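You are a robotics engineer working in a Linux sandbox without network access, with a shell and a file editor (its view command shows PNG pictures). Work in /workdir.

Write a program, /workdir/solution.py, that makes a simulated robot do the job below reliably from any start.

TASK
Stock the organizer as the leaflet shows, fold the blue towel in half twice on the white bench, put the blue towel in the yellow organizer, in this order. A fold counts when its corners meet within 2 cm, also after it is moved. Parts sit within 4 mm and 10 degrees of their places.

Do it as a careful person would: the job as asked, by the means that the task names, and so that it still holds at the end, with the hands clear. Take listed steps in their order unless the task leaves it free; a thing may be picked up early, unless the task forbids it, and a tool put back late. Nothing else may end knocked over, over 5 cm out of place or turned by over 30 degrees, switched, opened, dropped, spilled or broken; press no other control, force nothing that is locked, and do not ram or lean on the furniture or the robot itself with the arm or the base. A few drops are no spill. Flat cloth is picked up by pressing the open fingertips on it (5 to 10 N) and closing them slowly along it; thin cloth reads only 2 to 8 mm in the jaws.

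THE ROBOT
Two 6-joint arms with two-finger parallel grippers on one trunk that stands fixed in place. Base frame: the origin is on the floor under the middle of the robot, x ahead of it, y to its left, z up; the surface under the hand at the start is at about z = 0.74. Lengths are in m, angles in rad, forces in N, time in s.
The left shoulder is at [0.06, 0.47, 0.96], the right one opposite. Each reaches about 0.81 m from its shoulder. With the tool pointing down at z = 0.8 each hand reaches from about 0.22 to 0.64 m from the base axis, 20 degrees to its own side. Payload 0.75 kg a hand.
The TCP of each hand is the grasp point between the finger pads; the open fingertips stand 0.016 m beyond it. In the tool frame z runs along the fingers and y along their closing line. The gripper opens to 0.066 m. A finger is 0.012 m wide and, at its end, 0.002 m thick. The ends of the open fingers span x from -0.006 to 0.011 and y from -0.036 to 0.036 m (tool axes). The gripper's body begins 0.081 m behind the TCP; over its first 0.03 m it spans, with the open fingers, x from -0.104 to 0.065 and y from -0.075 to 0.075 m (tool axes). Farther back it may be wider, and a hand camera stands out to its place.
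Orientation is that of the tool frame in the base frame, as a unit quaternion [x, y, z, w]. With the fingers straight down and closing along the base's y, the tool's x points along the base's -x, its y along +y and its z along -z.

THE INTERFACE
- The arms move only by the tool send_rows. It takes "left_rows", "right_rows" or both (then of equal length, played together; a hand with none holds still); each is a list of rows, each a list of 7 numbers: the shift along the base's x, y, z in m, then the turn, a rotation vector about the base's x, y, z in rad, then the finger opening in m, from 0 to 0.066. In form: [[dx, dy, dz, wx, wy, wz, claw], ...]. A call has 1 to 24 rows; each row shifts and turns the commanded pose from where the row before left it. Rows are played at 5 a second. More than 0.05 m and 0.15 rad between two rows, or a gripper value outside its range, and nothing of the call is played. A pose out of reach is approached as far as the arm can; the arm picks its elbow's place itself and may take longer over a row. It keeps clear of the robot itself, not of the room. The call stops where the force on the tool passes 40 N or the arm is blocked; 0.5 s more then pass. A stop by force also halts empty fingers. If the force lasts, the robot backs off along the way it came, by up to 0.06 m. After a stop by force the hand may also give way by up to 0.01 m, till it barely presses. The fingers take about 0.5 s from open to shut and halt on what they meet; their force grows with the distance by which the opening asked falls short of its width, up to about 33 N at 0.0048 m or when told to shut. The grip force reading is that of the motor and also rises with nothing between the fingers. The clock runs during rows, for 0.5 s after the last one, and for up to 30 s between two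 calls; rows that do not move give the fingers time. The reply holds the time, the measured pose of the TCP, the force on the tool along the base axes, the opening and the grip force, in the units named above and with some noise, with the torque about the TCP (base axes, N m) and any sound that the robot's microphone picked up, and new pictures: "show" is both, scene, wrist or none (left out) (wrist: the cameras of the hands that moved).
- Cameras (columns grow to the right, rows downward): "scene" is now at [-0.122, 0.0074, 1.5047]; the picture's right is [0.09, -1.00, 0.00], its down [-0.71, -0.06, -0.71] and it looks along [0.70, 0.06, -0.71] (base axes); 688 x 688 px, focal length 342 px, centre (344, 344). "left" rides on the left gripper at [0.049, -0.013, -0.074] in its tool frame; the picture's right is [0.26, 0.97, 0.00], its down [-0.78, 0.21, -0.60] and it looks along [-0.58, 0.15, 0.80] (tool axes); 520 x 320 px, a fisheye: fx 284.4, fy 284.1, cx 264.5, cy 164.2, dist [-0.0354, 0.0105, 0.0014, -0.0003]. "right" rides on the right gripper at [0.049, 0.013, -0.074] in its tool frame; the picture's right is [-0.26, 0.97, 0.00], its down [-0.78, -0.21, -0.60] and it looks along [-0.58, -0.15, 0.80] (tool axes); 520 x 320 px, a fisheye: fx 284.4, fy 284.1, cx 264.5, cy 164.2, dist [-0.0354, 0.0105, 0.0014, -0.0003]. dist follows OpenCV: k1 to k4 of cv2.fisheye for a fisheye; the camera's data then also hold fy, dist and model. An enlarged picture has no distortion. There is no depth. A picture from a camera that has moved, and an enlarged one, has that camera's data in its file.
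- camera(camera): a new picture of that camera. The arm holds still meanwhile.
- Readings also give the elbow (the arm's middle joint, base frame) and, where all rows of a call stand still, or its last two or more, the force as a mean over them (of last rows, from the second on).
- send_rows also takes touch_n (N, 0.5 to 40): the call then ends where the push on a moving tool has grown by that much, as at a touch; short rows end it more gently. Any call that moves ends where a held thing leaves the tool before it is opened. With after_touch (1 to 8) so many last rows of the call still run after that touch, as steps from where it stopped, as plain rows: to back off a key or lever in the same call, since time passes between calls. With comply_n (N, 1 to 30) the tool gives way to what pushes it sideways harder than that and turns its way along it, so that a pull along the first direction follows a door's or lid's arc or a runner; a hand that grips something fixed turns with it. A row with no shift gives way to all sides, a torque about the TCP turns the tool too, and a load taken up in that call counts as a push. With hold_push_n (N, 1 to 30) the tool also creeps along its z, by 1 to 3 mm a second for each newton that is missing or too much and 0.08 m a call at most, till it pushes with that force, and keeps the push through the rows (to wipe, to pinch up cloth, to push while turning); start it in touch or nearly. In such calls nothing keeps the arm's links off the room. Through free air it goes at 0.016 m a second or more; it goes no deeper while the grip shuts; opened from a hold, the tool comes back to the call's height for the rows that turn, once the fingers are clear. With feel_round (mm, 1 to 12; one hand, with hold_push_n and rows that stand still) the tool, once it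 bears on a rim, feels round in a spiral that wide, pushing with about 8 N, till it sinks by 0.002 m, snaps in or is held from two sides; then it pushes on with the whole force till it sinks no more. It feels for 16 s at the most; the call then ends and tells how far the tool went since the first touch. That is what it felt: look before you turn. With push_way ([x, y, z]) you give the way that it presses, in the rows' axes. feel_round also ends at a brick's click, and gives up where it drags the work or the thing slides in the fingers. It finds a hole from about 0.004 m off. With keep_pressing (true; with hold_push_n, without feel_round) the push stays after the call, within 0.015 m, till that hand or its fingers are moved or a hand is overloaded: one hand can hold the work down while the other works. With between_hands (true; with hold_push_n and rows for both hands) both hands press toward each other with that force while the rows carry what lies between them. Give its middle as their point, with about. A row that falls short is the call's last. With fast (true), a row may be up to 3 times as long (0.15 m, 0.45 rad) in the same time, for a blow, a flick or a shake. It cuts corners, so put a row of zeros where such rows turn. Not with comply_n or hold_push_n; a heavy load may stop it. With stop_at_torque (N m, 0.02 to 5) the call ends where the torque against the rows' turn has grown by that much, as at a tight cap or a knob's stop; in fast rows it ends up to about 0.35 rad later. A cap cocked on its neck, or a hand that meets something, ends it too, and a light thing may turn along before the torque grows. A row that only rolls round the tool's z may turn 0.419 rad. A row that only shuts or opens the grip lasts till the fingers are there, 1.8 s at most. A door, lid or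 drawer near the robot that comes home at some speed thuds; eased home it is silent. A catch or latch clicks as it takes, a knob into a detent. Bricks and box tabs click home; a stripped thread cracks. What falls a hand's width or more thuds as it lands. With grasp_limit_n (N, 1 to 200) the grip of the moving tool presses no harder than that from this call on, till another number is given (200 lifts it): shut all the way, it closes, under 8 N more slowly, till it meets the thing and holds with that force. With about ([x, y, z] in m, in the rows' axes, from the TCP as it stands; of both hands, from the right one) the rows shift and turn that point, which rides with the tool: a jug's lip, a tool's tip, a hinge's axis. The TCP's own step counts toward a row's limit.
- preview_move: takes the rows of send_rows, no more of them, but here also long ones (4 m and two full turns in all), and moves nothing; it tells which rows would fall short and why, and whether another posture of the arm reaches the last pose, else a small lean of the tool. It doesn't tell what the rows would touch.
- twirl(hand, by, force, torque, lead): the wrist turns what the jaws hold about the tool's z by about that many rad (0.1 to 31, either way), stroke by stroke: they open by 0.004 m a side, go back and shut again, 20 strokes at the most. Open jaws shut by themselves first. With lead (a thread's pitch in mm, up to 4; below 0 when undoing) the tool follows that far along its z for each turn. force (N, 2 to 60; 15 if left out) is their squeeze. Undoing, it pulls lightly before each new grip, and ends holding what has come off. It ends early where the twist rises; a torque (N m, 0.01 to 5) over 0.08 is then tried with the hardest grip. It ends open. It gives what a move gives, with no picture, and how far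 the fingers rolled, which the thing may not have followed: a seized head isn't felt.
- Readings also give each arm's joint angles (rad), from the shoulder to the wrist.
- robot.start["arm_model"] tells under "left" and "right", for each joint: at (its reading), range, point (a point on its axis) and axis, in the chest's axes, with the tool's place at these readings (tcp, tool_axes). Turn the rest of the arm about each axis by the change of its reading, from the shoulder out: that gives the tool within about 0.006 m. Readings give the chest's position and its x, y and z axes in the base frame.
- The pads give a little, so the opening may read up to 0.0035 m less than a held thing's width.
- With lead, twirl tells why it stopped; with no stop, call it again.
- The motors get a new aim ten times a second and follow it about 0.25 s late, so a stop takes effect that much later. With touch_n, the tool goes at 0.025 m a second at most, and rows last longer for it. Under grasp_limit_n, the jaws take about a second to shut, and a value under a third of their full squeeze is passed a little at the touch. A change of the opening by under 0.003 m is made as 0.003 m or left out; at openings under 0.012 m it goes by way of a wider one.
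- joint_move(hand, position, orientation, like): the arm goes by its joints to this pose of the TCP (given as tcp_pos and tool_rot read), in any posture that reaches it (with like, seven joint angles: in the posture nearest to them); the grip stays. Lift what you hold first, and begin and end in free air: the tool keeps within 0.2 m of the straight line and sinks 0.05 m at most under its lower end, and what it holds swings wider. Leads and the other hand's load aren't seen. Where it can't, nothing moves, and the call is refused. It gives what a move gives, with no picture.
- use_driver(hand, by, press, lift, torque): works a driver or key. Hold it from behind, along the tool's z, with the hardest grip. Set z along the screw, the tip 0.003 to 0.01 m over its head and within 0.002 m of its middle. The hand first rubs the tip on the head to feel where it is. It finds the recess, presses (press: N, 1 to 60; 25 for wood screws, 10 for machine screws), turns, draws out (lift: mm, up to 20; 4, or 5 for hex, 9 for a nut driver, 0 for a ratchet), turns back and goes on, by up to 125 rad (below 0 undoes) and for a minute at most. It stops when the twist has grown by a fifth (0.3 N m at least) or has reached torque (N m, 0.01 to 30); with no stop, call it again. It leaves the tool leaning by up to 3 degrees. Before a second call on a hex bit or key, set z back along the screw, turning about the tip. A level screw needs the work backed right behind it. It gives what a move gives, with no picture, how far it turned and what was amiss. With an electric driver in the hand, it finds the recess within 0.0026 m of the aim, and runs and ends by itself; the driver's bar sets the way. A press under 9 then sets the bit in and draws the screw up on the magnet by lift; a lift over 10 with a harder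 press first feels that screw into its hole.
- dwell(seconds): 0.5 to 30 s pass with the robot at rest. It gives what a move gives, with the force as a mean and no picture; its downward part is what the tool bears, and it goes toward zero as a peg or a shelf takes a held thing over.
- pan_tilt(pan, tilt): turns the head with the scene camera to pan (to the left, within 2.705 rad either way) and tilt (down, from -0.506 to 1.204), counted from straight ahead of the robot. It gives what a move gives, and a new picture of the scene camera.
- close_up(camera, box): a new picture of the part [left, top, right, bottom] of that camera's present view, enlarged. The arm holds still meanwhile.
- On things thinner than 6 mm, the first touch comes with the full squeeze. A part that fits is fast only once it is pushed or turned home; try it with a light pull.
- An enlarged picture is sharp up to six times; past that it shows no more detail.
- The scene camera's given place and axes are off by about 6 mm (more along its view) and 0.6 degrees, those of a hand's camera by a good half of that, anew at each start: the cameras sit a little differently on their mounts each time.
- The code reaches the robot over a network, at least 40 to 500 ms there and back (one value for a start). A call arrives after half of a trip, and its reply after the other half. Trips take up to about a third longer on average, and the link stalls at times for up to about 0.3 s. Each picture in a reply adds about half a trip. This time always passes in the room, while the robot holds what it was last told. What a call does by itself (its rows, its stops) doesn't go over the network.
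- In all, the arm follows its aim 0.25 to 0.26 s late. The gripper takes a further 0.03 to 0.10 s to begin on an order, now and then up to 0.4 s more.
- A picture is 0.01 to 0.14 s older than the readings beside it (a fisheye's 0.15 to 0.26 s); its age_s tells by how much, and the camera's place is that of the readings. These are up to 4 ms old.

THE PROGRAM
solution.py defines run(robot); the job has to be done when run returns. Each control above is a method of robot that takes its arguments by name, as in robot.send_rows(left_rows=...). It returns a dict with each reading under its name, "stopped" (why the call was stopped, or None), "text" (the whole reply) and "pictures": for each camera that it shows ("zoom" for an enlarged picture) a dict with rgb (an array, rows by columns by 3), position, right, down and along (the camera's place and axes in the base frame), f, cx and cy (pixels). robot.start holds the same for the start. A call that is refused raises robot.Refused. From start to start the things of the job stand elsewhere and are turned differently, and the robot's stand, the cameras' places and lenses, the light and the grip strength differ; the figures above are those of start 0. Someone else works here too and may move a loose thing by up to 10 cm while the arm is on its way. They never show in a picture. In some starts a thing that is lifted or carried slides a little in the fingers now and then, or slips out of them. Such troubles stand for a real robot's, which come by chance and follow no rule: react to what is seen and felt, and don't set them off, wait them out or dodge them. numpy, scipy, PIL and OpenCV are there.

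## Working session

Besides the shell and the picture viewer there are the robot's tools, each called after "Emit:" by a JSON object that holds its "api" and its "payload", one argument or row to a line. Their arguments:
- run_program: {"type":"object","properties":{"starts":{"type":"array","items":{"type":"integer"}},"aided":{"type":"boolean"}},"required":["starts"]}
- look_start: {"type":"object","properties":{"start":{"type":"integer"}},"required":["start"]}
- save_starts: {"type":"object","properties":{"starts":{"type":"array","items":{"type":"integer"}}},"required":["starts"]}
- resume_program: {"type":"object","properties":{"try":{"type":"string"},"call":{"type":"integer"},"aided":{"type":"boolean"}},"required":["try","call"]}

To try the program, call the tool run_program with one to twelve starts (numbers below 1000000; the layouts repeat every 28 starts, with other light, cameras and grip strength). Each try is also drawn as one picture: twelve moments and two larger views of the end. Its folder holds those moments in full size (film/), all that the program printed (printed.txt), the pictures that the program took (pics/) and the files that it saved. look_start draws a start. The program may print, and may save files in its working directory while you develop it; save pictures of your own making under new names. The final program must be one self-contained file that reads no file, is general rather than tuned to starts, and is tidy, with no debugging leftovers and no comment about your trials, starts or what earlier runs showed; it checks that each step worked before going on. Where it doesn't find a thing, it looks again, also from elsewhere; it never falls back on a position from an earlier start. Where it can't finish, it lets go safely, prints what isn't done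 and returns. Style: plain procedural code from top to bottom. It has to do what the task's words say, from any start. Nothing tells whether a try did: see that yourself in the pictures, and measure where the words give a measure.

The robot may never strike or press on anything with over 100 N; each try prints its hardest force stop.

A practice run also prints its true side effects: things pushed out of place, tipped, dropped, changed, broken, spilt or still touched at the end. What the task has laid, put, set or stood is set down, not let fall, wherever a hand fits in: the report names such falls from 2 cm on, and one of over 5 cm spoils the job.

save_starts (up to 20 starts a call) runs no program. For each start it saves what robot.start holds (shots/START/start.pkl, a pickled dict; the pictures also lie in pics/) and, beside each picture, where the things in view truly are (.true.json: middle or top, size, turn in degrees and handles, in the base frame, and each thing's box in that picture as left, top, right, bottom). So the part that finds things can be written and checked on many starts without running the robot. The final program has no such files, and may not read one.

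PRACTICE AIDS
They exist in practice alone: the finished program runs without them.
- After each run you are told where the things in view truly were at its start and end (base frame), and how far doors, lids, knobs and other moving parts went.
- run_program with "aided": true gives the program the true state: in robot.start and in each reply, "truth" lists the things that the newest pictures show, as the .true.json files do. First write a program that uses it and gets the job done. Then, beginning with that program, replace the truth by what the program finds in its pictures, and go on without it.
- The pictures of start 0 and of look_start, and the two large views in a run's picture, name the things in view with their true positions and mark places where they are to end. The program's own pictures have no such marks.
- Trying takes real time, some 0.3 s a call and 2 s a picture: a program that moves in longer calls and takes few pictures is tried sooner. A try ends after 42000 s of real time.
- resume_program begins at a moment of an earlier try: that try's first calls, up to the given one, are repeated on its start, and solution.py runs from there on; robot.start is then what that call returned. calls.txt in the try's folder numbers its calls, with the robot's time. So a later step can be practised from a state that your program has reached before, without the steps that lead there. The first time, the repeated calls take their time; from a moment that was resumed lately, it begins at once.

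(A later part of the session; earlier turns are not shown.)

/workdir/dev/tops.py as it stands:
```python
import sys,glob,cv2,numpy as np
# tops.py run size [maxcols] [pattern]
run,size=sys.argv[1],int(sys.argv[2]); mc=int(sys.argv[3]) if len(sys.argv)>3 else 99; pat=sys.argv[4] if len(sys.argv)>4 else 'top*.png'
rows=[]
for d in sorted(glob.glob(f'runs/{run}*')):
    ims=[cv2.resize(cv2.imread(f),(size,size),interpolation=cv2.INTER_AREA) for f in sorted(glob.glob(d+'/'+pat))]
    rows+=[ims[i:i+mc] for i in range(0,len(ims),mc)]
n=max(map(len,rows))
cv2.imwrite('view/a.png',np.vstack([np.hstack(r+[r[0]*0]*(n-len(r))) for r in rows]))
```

```bash
cd /workdir; for s in 0 2; do echo == $s; cut -c1-190 runs/025_start$s/log.txt | grep -v "down \[.*\]$" | head -70; done; python3 dev/tops.py 025 190 9
```

```text
== 0
21   pushed left [9, -291, -9] [9, 12, -8] [-13.   21.4   7.8]
28   slid [32, -279] of [0, -307] turn 0.4
28 TOP 0 drag 0.36 [450, 367, 741, 413, 284, 764, 519, 239, 741, 596, 463, 741]
37    nip left 0.018 0.012 0.1 seen [-5, -1] skew 0.00 lean 0.00 c2[5, -2, -1]
48     closed left 0.001 c2[6, -4, 0]
49   STOP stopped in row 1 (left hand): the held thing left the tool; the commanded pose is now the 
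55 TOP 1 drag 0.36 [450, 367, 741, 413, 284, 763, 518, 235, 741, 596, 463, 741]
64    nip left 0.024 0.005 0.0 seen [-6, 0] skew 0.00 lean 0.00 c2[8, -2, -1]
76   STOP stopped in row 2 (left hand): the held thing left the tool; the commanded pose is now the 
76     closed left 0.0 c2[7, -17, -6]
80    nip left 0.024 0.005 0.05 seen [6, -7] skew 0.00 lean 0.00 c2[0, -2, -1]
91     closed left 0.002 c2[-10, -2, 18]
101 TOP 2 pair 0.64 [426, 331, 741, 380, 218, 753, 433, -48, 763, 670, 113, 741]
104    nip right 0.018 0.012 0.0 seen [-10, -2] skew 0.00 lean 0.00 c2[-1, -1, 21]
115     closed right 0.002 c2[-8, 2, 17]
119    nip left 0.024 0.005 0.05 seen [-13, 3] skew 0.75 lean 0.58 c3[14, -11, -1]
130     closed left 0.0 c3[22, -20, -1]
134    nip left 0.018 0.005 0.1 seen [18, -23] skew 0.75 lean 0.52 c3[0, 2, -1]
139     closed left 0.0 c3[19, -19, -32]
143    nip left 0.018 0.005 0.05 seen [29, -21] skew 0.75 lean 0.68 c3[-29, 24, -1]
147     closed left 0.0 c3[3, -1, -31]
156 TOP 3 pair 0.65 [439, 330, 741, 380, 218, 755, 427, -54, 762, 672, 97, 741]
160    nip right 0.03 0.005 0.05 seen [-11, -2] skew 0.00 lean 0.00 c2[-1, 0, 20]
171     closed right 0.002 c2[1, -1, 20]
176    nip left 0.03 0.005 0.05 seen [-18, 13] skew 0.75 lean 0.60 c3[22, -15, -1]
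180   STOP stopped in row 4 (left hand): the held thing left the tool; the commanded pose is now the 
181     closed left 0.002 c3[34, -22, -10]
187    curtain [269, 298, 835, 280, 14, 803, 306, -12, 1127, 331, 264, 1072] [0.002, 0.002]
187   side [326, 247, 283] assumed 0.333 0.297
187   SWAP
190    taut [260, 312, 811, 288, 28, 772, 291, -16, 1104, 316, 246, 1061] [0.002, 0.003]
190   force [  9.4 -13.6   6.8] [1.5 4.8 3. ] [275]
193    half [369, 310, 741, 343, 20, 741, 505, -16, 934, 531, 247, 893] [0.002, 0.0027]
196    back [364, 313, 741, 348, 19, 741, 437, 11, 873, 483, 272, 827] [0.002, 0.0032]
198    low [352, 317, 741, 350, 23, 741, 374, 23, 803, 415, 288, 760] [0.0022, 0.004]
206 TOP 4 F1 20,67 0.46 [339, 308, 741, 348, 22, 741, 328, 18, 741, 392, 267, 743]
206 FOLD1 [-20, -4, 0, 53, -41, 2] {'centre': [0.394, 0.17, 0.745], 'top_z': 0.768, 'lies_open': 0.46}
206 TOP 5 drag 0.46 [339, 308, 741, 348, 22, 741, 328, 18, 741, 392, 267, 743]
212    nip left 0.03 0.005 0.1 seen [-4, 4] skew 0.00 lean 0.00 c2[6, -8, -1]
221 GIVEUP time limit
== 2
20   pushed left [10, -192, -7] [10, 23, -6] [-8.1 14.   6.8]
26   slid [-3, -178] of [0, -219] turn 0.6
26 TOP 0 pair 0.38 [483, 173, 741, 479, 92, 765, 520, 56, 749, 653, 286, 741]
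31    nip right 0.018 0.005 0.0 seen [-5, -2] skew 0.75 lean 0.78 c2[-1, -1, 7]
36     closed right 0.0 c2[-11, -9, -5]
40    nip right 0.024 0.005 0.1 seen [6, 4] skew 0.75 lean 0.78 c2[-5, -4, -1]
44     closed right 0.0015 c2[-19, -10, -4]
48    nip left 0.024 0.005 0.0 seen [-1, 1] skew 0.00 lean 0.18 c3[2, 1, -1]
58     closed left 0.0018 c3[0, -1, 7]
63    curtain [317, 288, 794, 293, 8, 775, 281, -11, 1111, 300, 266, 1119] [0.0018, 0.0014]
63   side [337, 326, 278] assumed 0.333 0.297
63   SWAP
66    taut [255, 291, 764, 265, 10, 747, 264, -16, 1081, 282, 275, 1090] [0.002, 0.0015]
66   force [  9.6 -17.7   7.2] [-3.4 -2.2 -5.2] [270]
69    half [296, 293, 746, 283, 3, 741, 478, -16, 910, 499, 273, 925] [0.0018, 0.0014]
71    back [295, 294, 746, 283, 3, 741, 356, -11, 853, 389, 284, 857] [0.0029, 0.0015]
73   STOP stopped in row 3 (right hand): the force on the tool passed its limit at 40 N (the reading
73    low [295, 294, 746, 283, 3, 741, 338, -9, 833, 367, 279, 839] [0.0014, 0.0014]
76   STOP stopped in row 8 (right hand): the held thing left the tool; the commanded pose is now the
81 TOP 1 F1 17,5 0.5 [285, 300, 744, 283, 13, 741, 279, 30, 742, 284, 302, 749]
81 FOLD1 [-4, 17, 1, -1, 2, 5] {'centre': [0.369, 0.159, 0.742], 'top_z': 0.754, 'lies_open': 0.5}
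81 FOLD2 share 0.5
85    nip left 0.03 0.008 0.12 seen [2, -1] skew 0.00 lean 0.00 c0[-89, -2, 2]
91     closed left 0.0039 c0[-83, 14, -7]
92    f2 [290, 280, 786, 283, 13, 741, 279, 30, 742, 287, 276, 799] [0.0022, 0.022]
94    f2 [303, 206, 871, 283, 13, 741, 279, 30, 742, 301, 203, 876] [0.0022, 0.022]
96    f2 [287, 54, 822, 283, 13, 741, 279, 29, 742, 303, 27, 823] [0.0022, 0.022]
98    f2 [296, 18, 758, 283, 13, 741, 278, 29, 743, 304, -1, 750] [0.0022, 0.022]
99    f2 [290, 13, 744, 283, 12, 741, 278, 28, 743, 294, -5, 742] [0.0022, 0.022]
106 TOP 2 F2 36 0.25 [287, 11, 744, 283, 12, 741, 278, 28, 743, 292, -5, 741]
106 FOLD2 [4, -1, 3, 0, 0, 0, -5, 16, 2, 9, -17, 0] {'centre': [0.368, 0.074, 0.746], 'top_z': 0.767, 'lies_open': 0.25}
126     closed right 0.0042 c3[-13, -13, 3]
126   arm 0.07761046536921246
128    carry [375, 74, 994, 347, 113, 759, 351, 110, 747, 383, 79, 985] [0.0223, 0.0041]
143 TOP 3 T 237 0.36 [460, -297, 756, 535, -73, 742, 555, -93, 741, 474, -290, 745]
143 PUT [0, 0, 0, 75, 224, -14, 95, 204, -15, 14, 7, -11] {'name': 'blue towel', 'centre': [0.582, -0.196, 0.76], 'corners': [[0.467, -0.296, 0.756], [0.598, -0.289, 0.77], [0.67, -0.071, 0.
```

View /workdir/view/a.png

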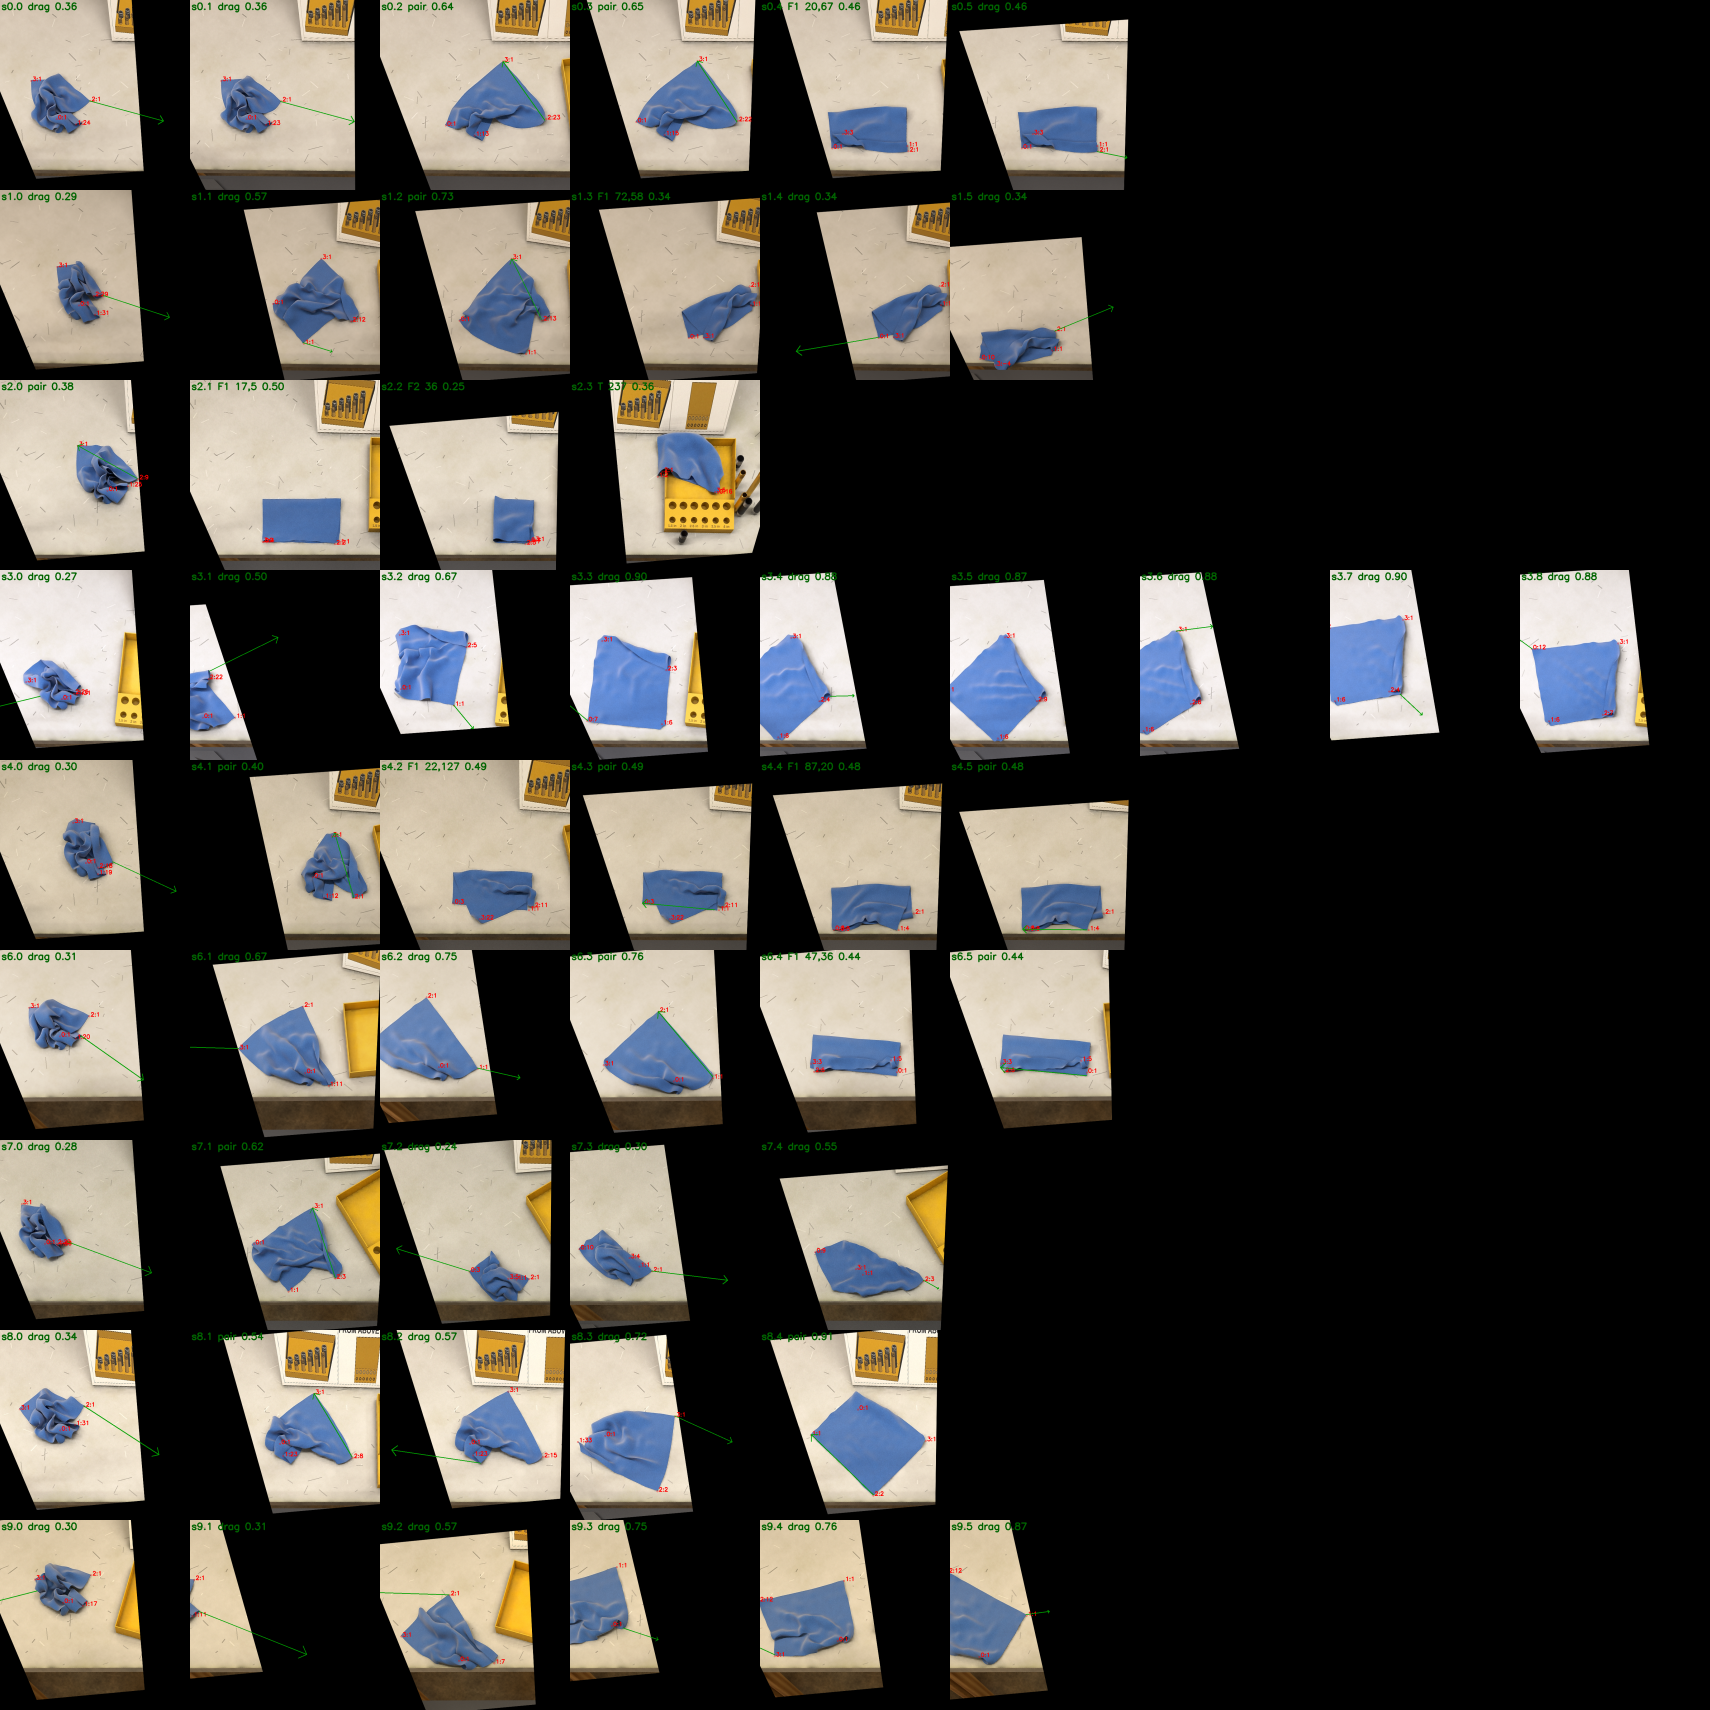

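```bash
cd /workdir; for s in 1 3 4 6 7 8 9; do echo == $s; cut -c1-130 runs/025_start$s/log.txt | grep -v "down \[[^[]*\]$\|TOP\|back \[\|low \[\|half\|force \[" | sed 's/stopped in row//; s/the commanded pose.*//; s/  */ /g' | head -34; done
```

```text
== 1
20 pushed left [11, -231, -6] [11, 6, -6] [4.3 0.9 6.1]
27 slid [17, -219] of [0, -223] turn 1.1
36 nip left 0.024 0.012 0.05 seen [-4, 0] skew 0.00 lean 0.00 c2[-20, 27, 27]
46 closed left 0.0023 c2[-29, 15, 4]
62 nip left 0.024 0.005 0.0 seen [-1, 5] skew 0.00 lean 0.00 c1[-2, -6, -1]
73 closed left 0.0023 c1[-2, -5, -2]
86 nip right 0.03 0.012 0.1 seen [-11, 29] skew 0.00 lean 0.00 c2[4, -29, 11]
97 closed right 0.0019 c2[-11, -21, 4]
102 nip left 0.03 0.005 0.1 seen [-7, 8] skew 0.50 lean 0.56 c3[10, -7, -1]
113 closed left 0.0023 c3[8, -14, -1]
118 curtain [287, 160, 820, 261, -85, 941, 363, -30, 1020, 305, 229, 1097] [0.0023, 0.0019]
118 side [140, 286, 276] assumed 0.333 0.297
121 taut [239, 146, 773, 241, -102, 876, 313, -16, 978, 282, 261, 1035] [0.0038, 0.0019]
131 down [20, -13, 8] [-19, 36, 3]
139 FOLD1 [72, 5, 0, 2, -58, 0] {'centre': [0.446, 0.001, 0.748], 'top_z': 0.786, 'lies_open': 0.34}
146 nip left 0.03 0.005 0.1 seen [1, 3] skew 0.00 lean 0.00 c0[-2, -4, -1]
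152 closed left 0.0 c0[-6, 3, -2]
156 nip left 0.024 0.005 0.05 seen [5, -5] skew 0.00 lean 0.00 c0[-1, -1, 0]
166 closed left 0.0019 c0[2, 2, 9]
185 nip left 0.018 0.005 0.1 seen [-1, -4] skew 0.00 lean 0.00 c2[4, 0, -1]
195 closed left 0.0008 c2[8, -7, -4]
198 nip left 0.018 0.005 0.0 seen [2, 0] skew 0.00 lean 0.00 c2[1, -2, -1]
204 closed left 0.0 c2[17, -18, -7]
208 nip left 0.024 0.012 0.0 seen [9, -10] skew 0.00 lean 0.00 c2[0, -2, -1]
218 closed left 0.0 c2[19, -20, -7]
221 GIVEUP time limit
== 3
17 pushed left [6, -40, -4] [5, 260, -3] [ 6.1 -5.8 -3.3]
22 slid [-1, -28] of [0, -306] turn 0.6
32 nip left 0.03 0.012 0.05 seen [29, 29] skew 0.00 lean 0.00 c3[26, 25, -1]
37 closed left 0.0 c3[55, 43, -9]
41 nip left 0.03 0.012 0.1 seen [29, 10] skew 0.00 lean 0.00 c3[29, 27, -1]
52 closed left 0.0025 c3[39, 40, -5]
63 nip left 0.024 0.005 0.1 seen [-6, -6] skew 0.00 lean 0.00 c2[-37, -4, 20]
68 closed left 0.0023 c2[-27, -15, 3]
81 nip left 0.024 0.005 0.0 seen [-3, 5] skew 0.00 lean 0.00 c1[3, -5, -1]
91 closed left 0.0015 c1[5, -7, 7]
100 nip left 0.018 0.012 0.0 seen [-5, -5] skew 0.00 lean 0.00 c0[1, 3, 5]
111 closed left 0.0002 c0[-5, 14, -2]
114 nip left 0.03 0.012 0.05 seen [3, 15] skew 0.00 lean 0.00 c0[-4, -4, 8]
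125 closed left 0.0018 c0[2, 2, 15]
135 nip left 0.024 0.005 0.05 seen [-3, -1] skew 0.00 lean 0.00 c2[-18, 42, 2]
140 closed left 0.0027 c2[-27, 18, -6]
150 nip left 0.03 0.012 0.05 seen [-10, -8] skew 0.00 lean 0.00 c0[1, 2, 9]
161 closed left 0.0012 c0[-2, 1, 14]
172 nip left 0.03 0.012 0.1 seen [-10, -9] skew 0.25 lean 0.14 c3[12, 6, -1]
182 closed left 0.002 c3[8, 18, 0]
194 nip left 0.024 0.005 0.0 seen [-1, -2] skew 0.00 lean 0.00 c2[11, 43, 2]
199 closed left 0.0022 c2[-7, 26, -3]
209 nip left 0.03 0.012 0.0 seen [-12, -6] skew 0.00 lean 0.00 c0[2, 1, 10]
220 closed left 0.0018 c0[3, -3, 20]
220 GIVEUP time limit
== 4
20 pushed left [4, -172, -5] [5, 5, -5] [ 6.9 -4. 3.1]
28 slid [33, -157] of [0, -180] turn 0.2
40 nip left 0.024 0.012 0.1 seen [-8, 1] skew 0.00 lean 0.00 c2[-26, 50, 16]
51 closed left 0.0027 c2[-31, 34, -4]
64 nip right 0.024 0.012 0.1 seen [-2, 2] skew 0.00 lean 0.00 c2[1, -2, -1]
75 closed right 0.0017 c2[0, -7, 6]
79 nip left 0.03 0.012 0.0 seen [-14, 6] skew 0.75 lean 0.64 c3[2, -3, -1]
88 closed left 0.0022 c3[13, -25, -2]
93 curtain [316, 311, 863, 283, 46, 787, 298, -11, 1105, 314, 243, 1094] [0.0022, 0.0017]
93 side [323, 241, 255] assumed 0.333 0.297
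93 SWAP
97 taut [290, 301, 818, 261, 30, 770, 280, -17, 1085, 293, 243, 1067] [0.005, 0.0018]
107 down [19, -9, 3] [6, -6, 8]
115 FOLD1 [7, -18, 10, -71, -104, 19] {'centre': [0.4, 0.138, 0.745], 'top_z': 0.774, 'lies_open': 0.49}
121 nip right 0.03 0.005 0.0 seen [-2, -11] skew 0.00 lean 0.00 c1[1, -6, -1]
133 closed right 0.0 c1[-24, -14, -4]
137 nip right 0.024 0.012 0.1 seen [-11, 1] skew 0.00 lean 0.00 c1[0, -6, -1]
144 closed right 0.0016 c1[0, -6, 10]
147 nip left 0.024 0.012 0.0 seen [0, -3] skew 0.00 lean 0.00 c0[4, 1, 0]
154 closed left 0.0 c0[-3, 7, -7]
158 nip left 0.03 0.012 0.0 seen [1, 6] skew 0.00 lean 0.00 c0[0, -3, -1]
170 closed left 0.0019 c0[5, -3, 20]
174 curtain [302, 251, 1121, 300, -17, 1110, 318, -82, 1042, 248, 153, 1030] [0.0019, 0.0016]
174 side [96, 144, 268] assumed 0.333 0.297
178 taut [275, 260, 1069, 274, -27, 1055, 331, -12, 741, 242, 260, 748] [0.0019, 0.0017]
189 down [7, -2, 5] [22, 10, 12]
196 FOLD1 [-65, 58, 3, 2, 20, 0] {'centre': [0.343, 0.161, 0.745], 'top_z': 0.765, 'lies_open': 0.48}
201 nip right 0.03 0.012 0.1 seen [-1, -3] skew 0.00 lean 0.00 c1[-1, -4, 2]
206 closed right 0.0016 c1[0, -4, 5]
209 nip left 0.024 0.005 0.1 seen [-5, -3] skew 0.00 lean 0.00 c0[0, -3, 6]
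221 closed left 0.0019 c0[-2, -7, 15]
221 GIVEUP time limit
== 6
21 pushed left [8, -198, -3] [8, 19, -2] [16.7 -4. 3.8]
27 slid [11, -195] of [0, -324] turn 0.7
36 nip left 0.024 0.012 0.1 seen [-2, -1] skew 0.00 lean 0.00 c1[-23, 14, 18]
47 closed left 0.0025 c1[-31, 6, -5]
61 nip left 0.018 0.005 0.0 seen [-5, 0] skew 0.00 lean 0.00 c3[5, 2, -1]
71 closed left 0.0 c3[5, 15, -7]
76 nip left 0.024 0.012 0.05 seen [6, 2] skew 0.00 lean 0.00 c3[0, 1, -1]
87 closed left 0.0023 c3[-1, 0, -1]
100 nip left 0.024 0.012 0.0 seen [-4, 1] skew 0.00 lean 0.00 c1[2, -2, -1]
111 closed left 0.0025 c1[4, -1, -4]
124 nip right 0.03 0.005 0.0 seen [-1, 2] skew 0.25 lean 0.36 c1[-5, -2, -1]
134 closed right 0.0021 c1[-7, 2, -1]
138 nip left 0.03 0.005 0.0 seen [0, 2] skew 0.50 lean 0.34 c2[3, -3, -1]
149 closed left 0.0 c2[21, -7, -2]
153 nip left 0.018 0.012 0.05 seen [15, -5] skew 0.50 lean 0.40 c2[0, 0, -1]
158 closed left 0.0 c2[12, -10, -11]
163 nip left 0.024 0.012 0.05 seen [0, 0] skew 0.50 lean 0.50 c2[0, 0, -1]
168 closed left 0.0019 c2[3, -10, 4]
174 curtain [381, 66, 827, 391, 103, 1100, 408, 356, 1101, 403, 382, 833] [0.0013, 0.0021]
174 side [276, 269, 254] assumed 0.297 0.333
177 taut [358, 68, 808, 380, 92, 1080, 391, 368, 1083, 374, 387, 814] [0.0013, 0.0021]
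188 down [25, 24, 6] [12, -25, 12]
194 FOLD1 [42, 21, 4, -33, -13, 3] {'centre': [0.493, 0.212, 0.744], 'top_z': 0.765, 'lies_open': 0.44}
199 nip right 0.03 0.005 0.1 seen [-2, -2] skew 0.75 lean 0.46 c0[16, 2, -1]
210 closed right 0.0025 c0[-8, -16, 2]
213 nip left 0.024 0.005 0.0 seen [-1, -3] skew 0.00 lean 0.00 c3[18, 0, 1]
222 GIVEUP time limit
== 7
19 pushed left [5, -229, -3] [8, 70, -2] [ 17.7 -22.6 -2. ]
25 slid [75, -182] of [0, -340] turn 0.7
34 nip left 0.018 0.012 0.05 seen [-10, -2] skew 0.00 lean 0.00 c2[-18, 32, 27]
39 closed left 0.0 c2[-20, 23, 2]
43 nip left 0.018 0.005 0.0 seen [1, -7] skew 0.00 lean 0.00 c2[-18, 32, 6]
53 closed left 0.0 c2[-23, 15, 0]
56 nip left 0.018 0.005 0.05 seen [-1, -9] skew 0.00 lean 0.00 c2[-20, 27, 2]
66 closed left 0.0022 c2[-21, 17, 8]
79 nip right 0.03 0.012 0.0 seen [-3, -1] skew 0.00 lean 0.08 c2[1, 1, 1]
94 closed right 0.002 c2[1, 1, 13]
98 nip left 0.024 0.005 0.1 seen [-18, -3] skew 0.75 lean 0.50 c3[12, -16, -1]
108 closed left 0.0077 c3[10, -27, 11]
114 curtain [402, 240, 742, 388, 62, 777, 336, 122, 1093, 356, 89, 822] [0.0, 0.0018]
114 side [326, 177, 274] assumed 0.333 0.297
114 SWAP
114 taut [402, 240, 742, 375, 48, 779, 336, 122, 1093, 351, 83, 822] [0.0, 0.0018]
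114 LOST
128 nip left 0.018 0.005 0.05 seen [-8, -1] skew 0.00 lean 0.00 c0[7, 1, 1]
138 closed left 0.0004 c0[10, 13, -5]
142 nip left 0.03 0.012 0.0 seen [10, 7] skew 0.00 lean 0.00 c0[1, 0, 0]
153 closed left 0.002 c0[9, -3, 13]
164 nip left 0.024 0.012 0.1 seen [-5, 1] skew 0.00 lean 0.00 c2[5, -3, -1]
175 closed left 0.0 c2[7, -10, -7]
178 nip left 0.018 0.012 0.05 seen [7, -3] skew 0.00 lean 0.00 c2[1, -2, -1]
186 closed left 0.0 c2[-3, -12, -7]
189 nip left 0.03 0.005 0.1 seen [2, -4] skew 0.00 lean 0.00 c2[-2, -7, -1]
194 closed left 0.0 c2[1, -8, -6]
198 nip left 0.03 0.005 0.05 seen [2, 4] skew 0.00 lean 0.00 c2[0, -2, -1]
208 closed left 0.0026 c2[-4, -1, 0]
222 nip left 0.018 0.012 0.1 seen [-7, 1] skew 0.00 lean 0.06 c2[5, -3, 1]
222 GIVEUP time limit
== 8
21 pushed left [13, -336, -7] [13, 10, -6] [3.5 0.7 3.6]
27 slid [1, -325] of [0, -333] turn 0.6
43 nip left 0.024 0.012 0.0 seen [-3, -1] skew 0.00 lean 0.00 c2[4, -1, -1]
54 closed left 0.0 c2[5, -20, -1]
59 nip left 0.024 0.012 0.0 seen [5, -14] skew 0.00 lean 0.00 c2[-2, -2, 1]
74 closed left 0.0021 c2[2, 0, 13]
88 nip right 0.024 0.012 0.1 seen [-5, 1] skew 0.00 lean 0.00 c2[-1, -3, 6]
94 closed right 0.0018 c2[-1, 0, 4]
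97 nip left 0.03 0.005 0.1 seen [-10, 4] skew 0.75 lean 0.56 c3[8, -9, -1]
108 closed left 0.0 c3[21, -26, -8]
113 nip left 0.03 0.005 0.05 seen [9, -12] skew 0.75 lean 0.48 c3[2, -2, -1]
118 closed left 0.0 c3[20, -20, -18]
122 nip left 0.03 0.012 0.0 seen [1, 2] skew 0.75 lean 0.58 c3[1, -4, -1]
133 closed left 0.0 c3[19, -22, -7]
137 nip left 0.018 0.005 0.0 seen [11, -10] skew 0.75 lean 0.64 c3[-1, 0, -1]
141 closed left 0.0 c3[8, -11, -13]
157 nip left 0.024 0.005 0.1 seen [-6, 1] skew 0.00 lean 0.00 c1[21, 21, 21]
167 closed left 0.0026 c1[9, 19, -5]
186 nip left 0.03 0.012 0.0 seen [-2, 0] skew 0.00 lean 0.00 c3[2, -2, -1]
197 closed left 0.0023 c3[2, 2, 1]
210 nip right 0.03 0.005 0.05 seen [0, -5] skew 0.00 lean 0.42 c2[-3, 5, 0]
217 closed right 0.0018 c2[-2, 0, 22]
219 nip left 0.03 0.012 0.1 seen [-13, -1] skew 0.00 lean 0.00 c1[2, 3, -1]
220 GIVEUP time limit
== 9
20 pushed left [10, -70, -4] [10, 18, -4] [-24. 17.5 4.2]
27 slid [-15, -58] of [0, -334] turn 2.1
38 nip left 0.018 0.005 0.1 seen [-28, -6] skew 0.00 lean 0.00 c3[72, 16, -1]
49 closed left 0.0 c3[62, 30, -8]
53 nip left 0.03 0.012 0.0 seen [-27, -19] skew 0.00 lean 0.00 c0[10, -73, -1]
60 closed left 0.0038 c0[-9, -48, -10]
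75 nip left 0.024 0.012 0.1 seen [-2, -1] skew 0.00 lean 0.00 c1[-23, 20, 9]
81 closed left 0.0 c1[-24, 7, 1]
85 nip left 0.03 0.005 0.1 seen [3, -3] skew 0.00 lean 0.00 c1[-29, 14, 7]
96 closed left 0.0025 c1[-31, 0, 8]
115 nip left 0.03 0.005 0.1 seen [0, 6] skew 0.00 lean 0.00 c2[2, -7, -1]
122 closed left 0.0 c2[5, -6, -16]
127 nip left 0.03 0.012 0.1 seen [-2, -2] skew 0.00 lean 0.00 c2[-1, -1, -1]
134 closed left 0.0018 c2[-4, 0, 4]
149 nip left 0.018 0.005 0.05 seen [-2, 2] skew 0.00 lean 0.00 c0[12, 43, -1]
159 closed left 0.003 c0[4, 37, -5]
171 nip left 0.024 0.012 0.1 seen [-4, -5] skew 0.00 lean 0.00 c3[0, 6, -1]
182 closed left 0.0 c3[-1, 9, -7]
186 nip left 0.03 0.012 0.05 seen [7, 4] skew 0.00 lean 0.00 c3[-3, 2, -1]
198 closed left 0.0025 c3[-3, 1, -1]
210 nip left 0.018 0.012 0.0 seen [-4, -3] skew 0.00 lean 0.00 c1[2, 0, -1]
220 GIVEUP time limit
```

```bash
cd /workdir; wc -l dev/*.py; ls runs | tail -20
```

```text
    10 dev/an1.py
    37 dev/an2.py
    44 dev/an3.py
    15 dev/an4.py
    28 dev/an5.py
    16 dev/an6.py
    13 dev/an7.py
    28 dev/an8.py
    23 dev/base.py
    10 dev/c1.py
    53 dev/c2.py
    36 dev/c3.py
    36 dev/c4.py
    30 dev/c5.py
    61 dev/cal0.py
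    46 dev/cal1.py
   177 dev/cloth.py
    46 dev/copt.py
    13 dev/crop.py
    27 dev/e1.py
    45 dev/e10.py
    87 dev/e11.py
    34 dev/e2.py
    41 dev/e3.py
    12 dev/e4.py
    96 dev/e5.py
    19 dev/e6.py
    45 dev/e7.py
    53 dev/e8.py
    15 dev/e9.py
    86 dev/jit.py
    35 dev/kin0.py
    22 dev/kv.py
    12 dev/lib.py
    46 dev/mock.py
    13 dev/mont.py
    39 dev/motion.py
   482 dev/p1_core.py
   372 dev/p2_see.py
   497 dev/p3_stock.py
   362 dev/p4_towel.py
    10 dev/s1.py
     9 dev/sc.py
    20 dev/sheet0.py
    10 dev/show.py
    23 dev/t1.py
     9 dev/tops.py
    11 dev/tx1.py
    21 dev/tx2.py
    19 dev/tx3.py
     7 dev/v1.py
    16 dev/v10.py
    14 dev/v11.py
     9 dev/v2.py
    22 dev/v3.py
     7 dev/v4.py
    20 dev/v5.py
    15 dev/v6.py
    21 dev/v7.py
    25 dev/v8.py
    23 dev/v9.py
    64 dev/x_dev.py
    27 dev/x_towel.py
  3564 total
022_start3
022_start4
022_start6
022_start8
022_start9
023_start6
024_start3
024_start4
024_start6
024_start8
024_start9
025_start0
025_start1
025_start2
025_start3
025_start4
025_start6
025_start7
025_start8
025_start9
```

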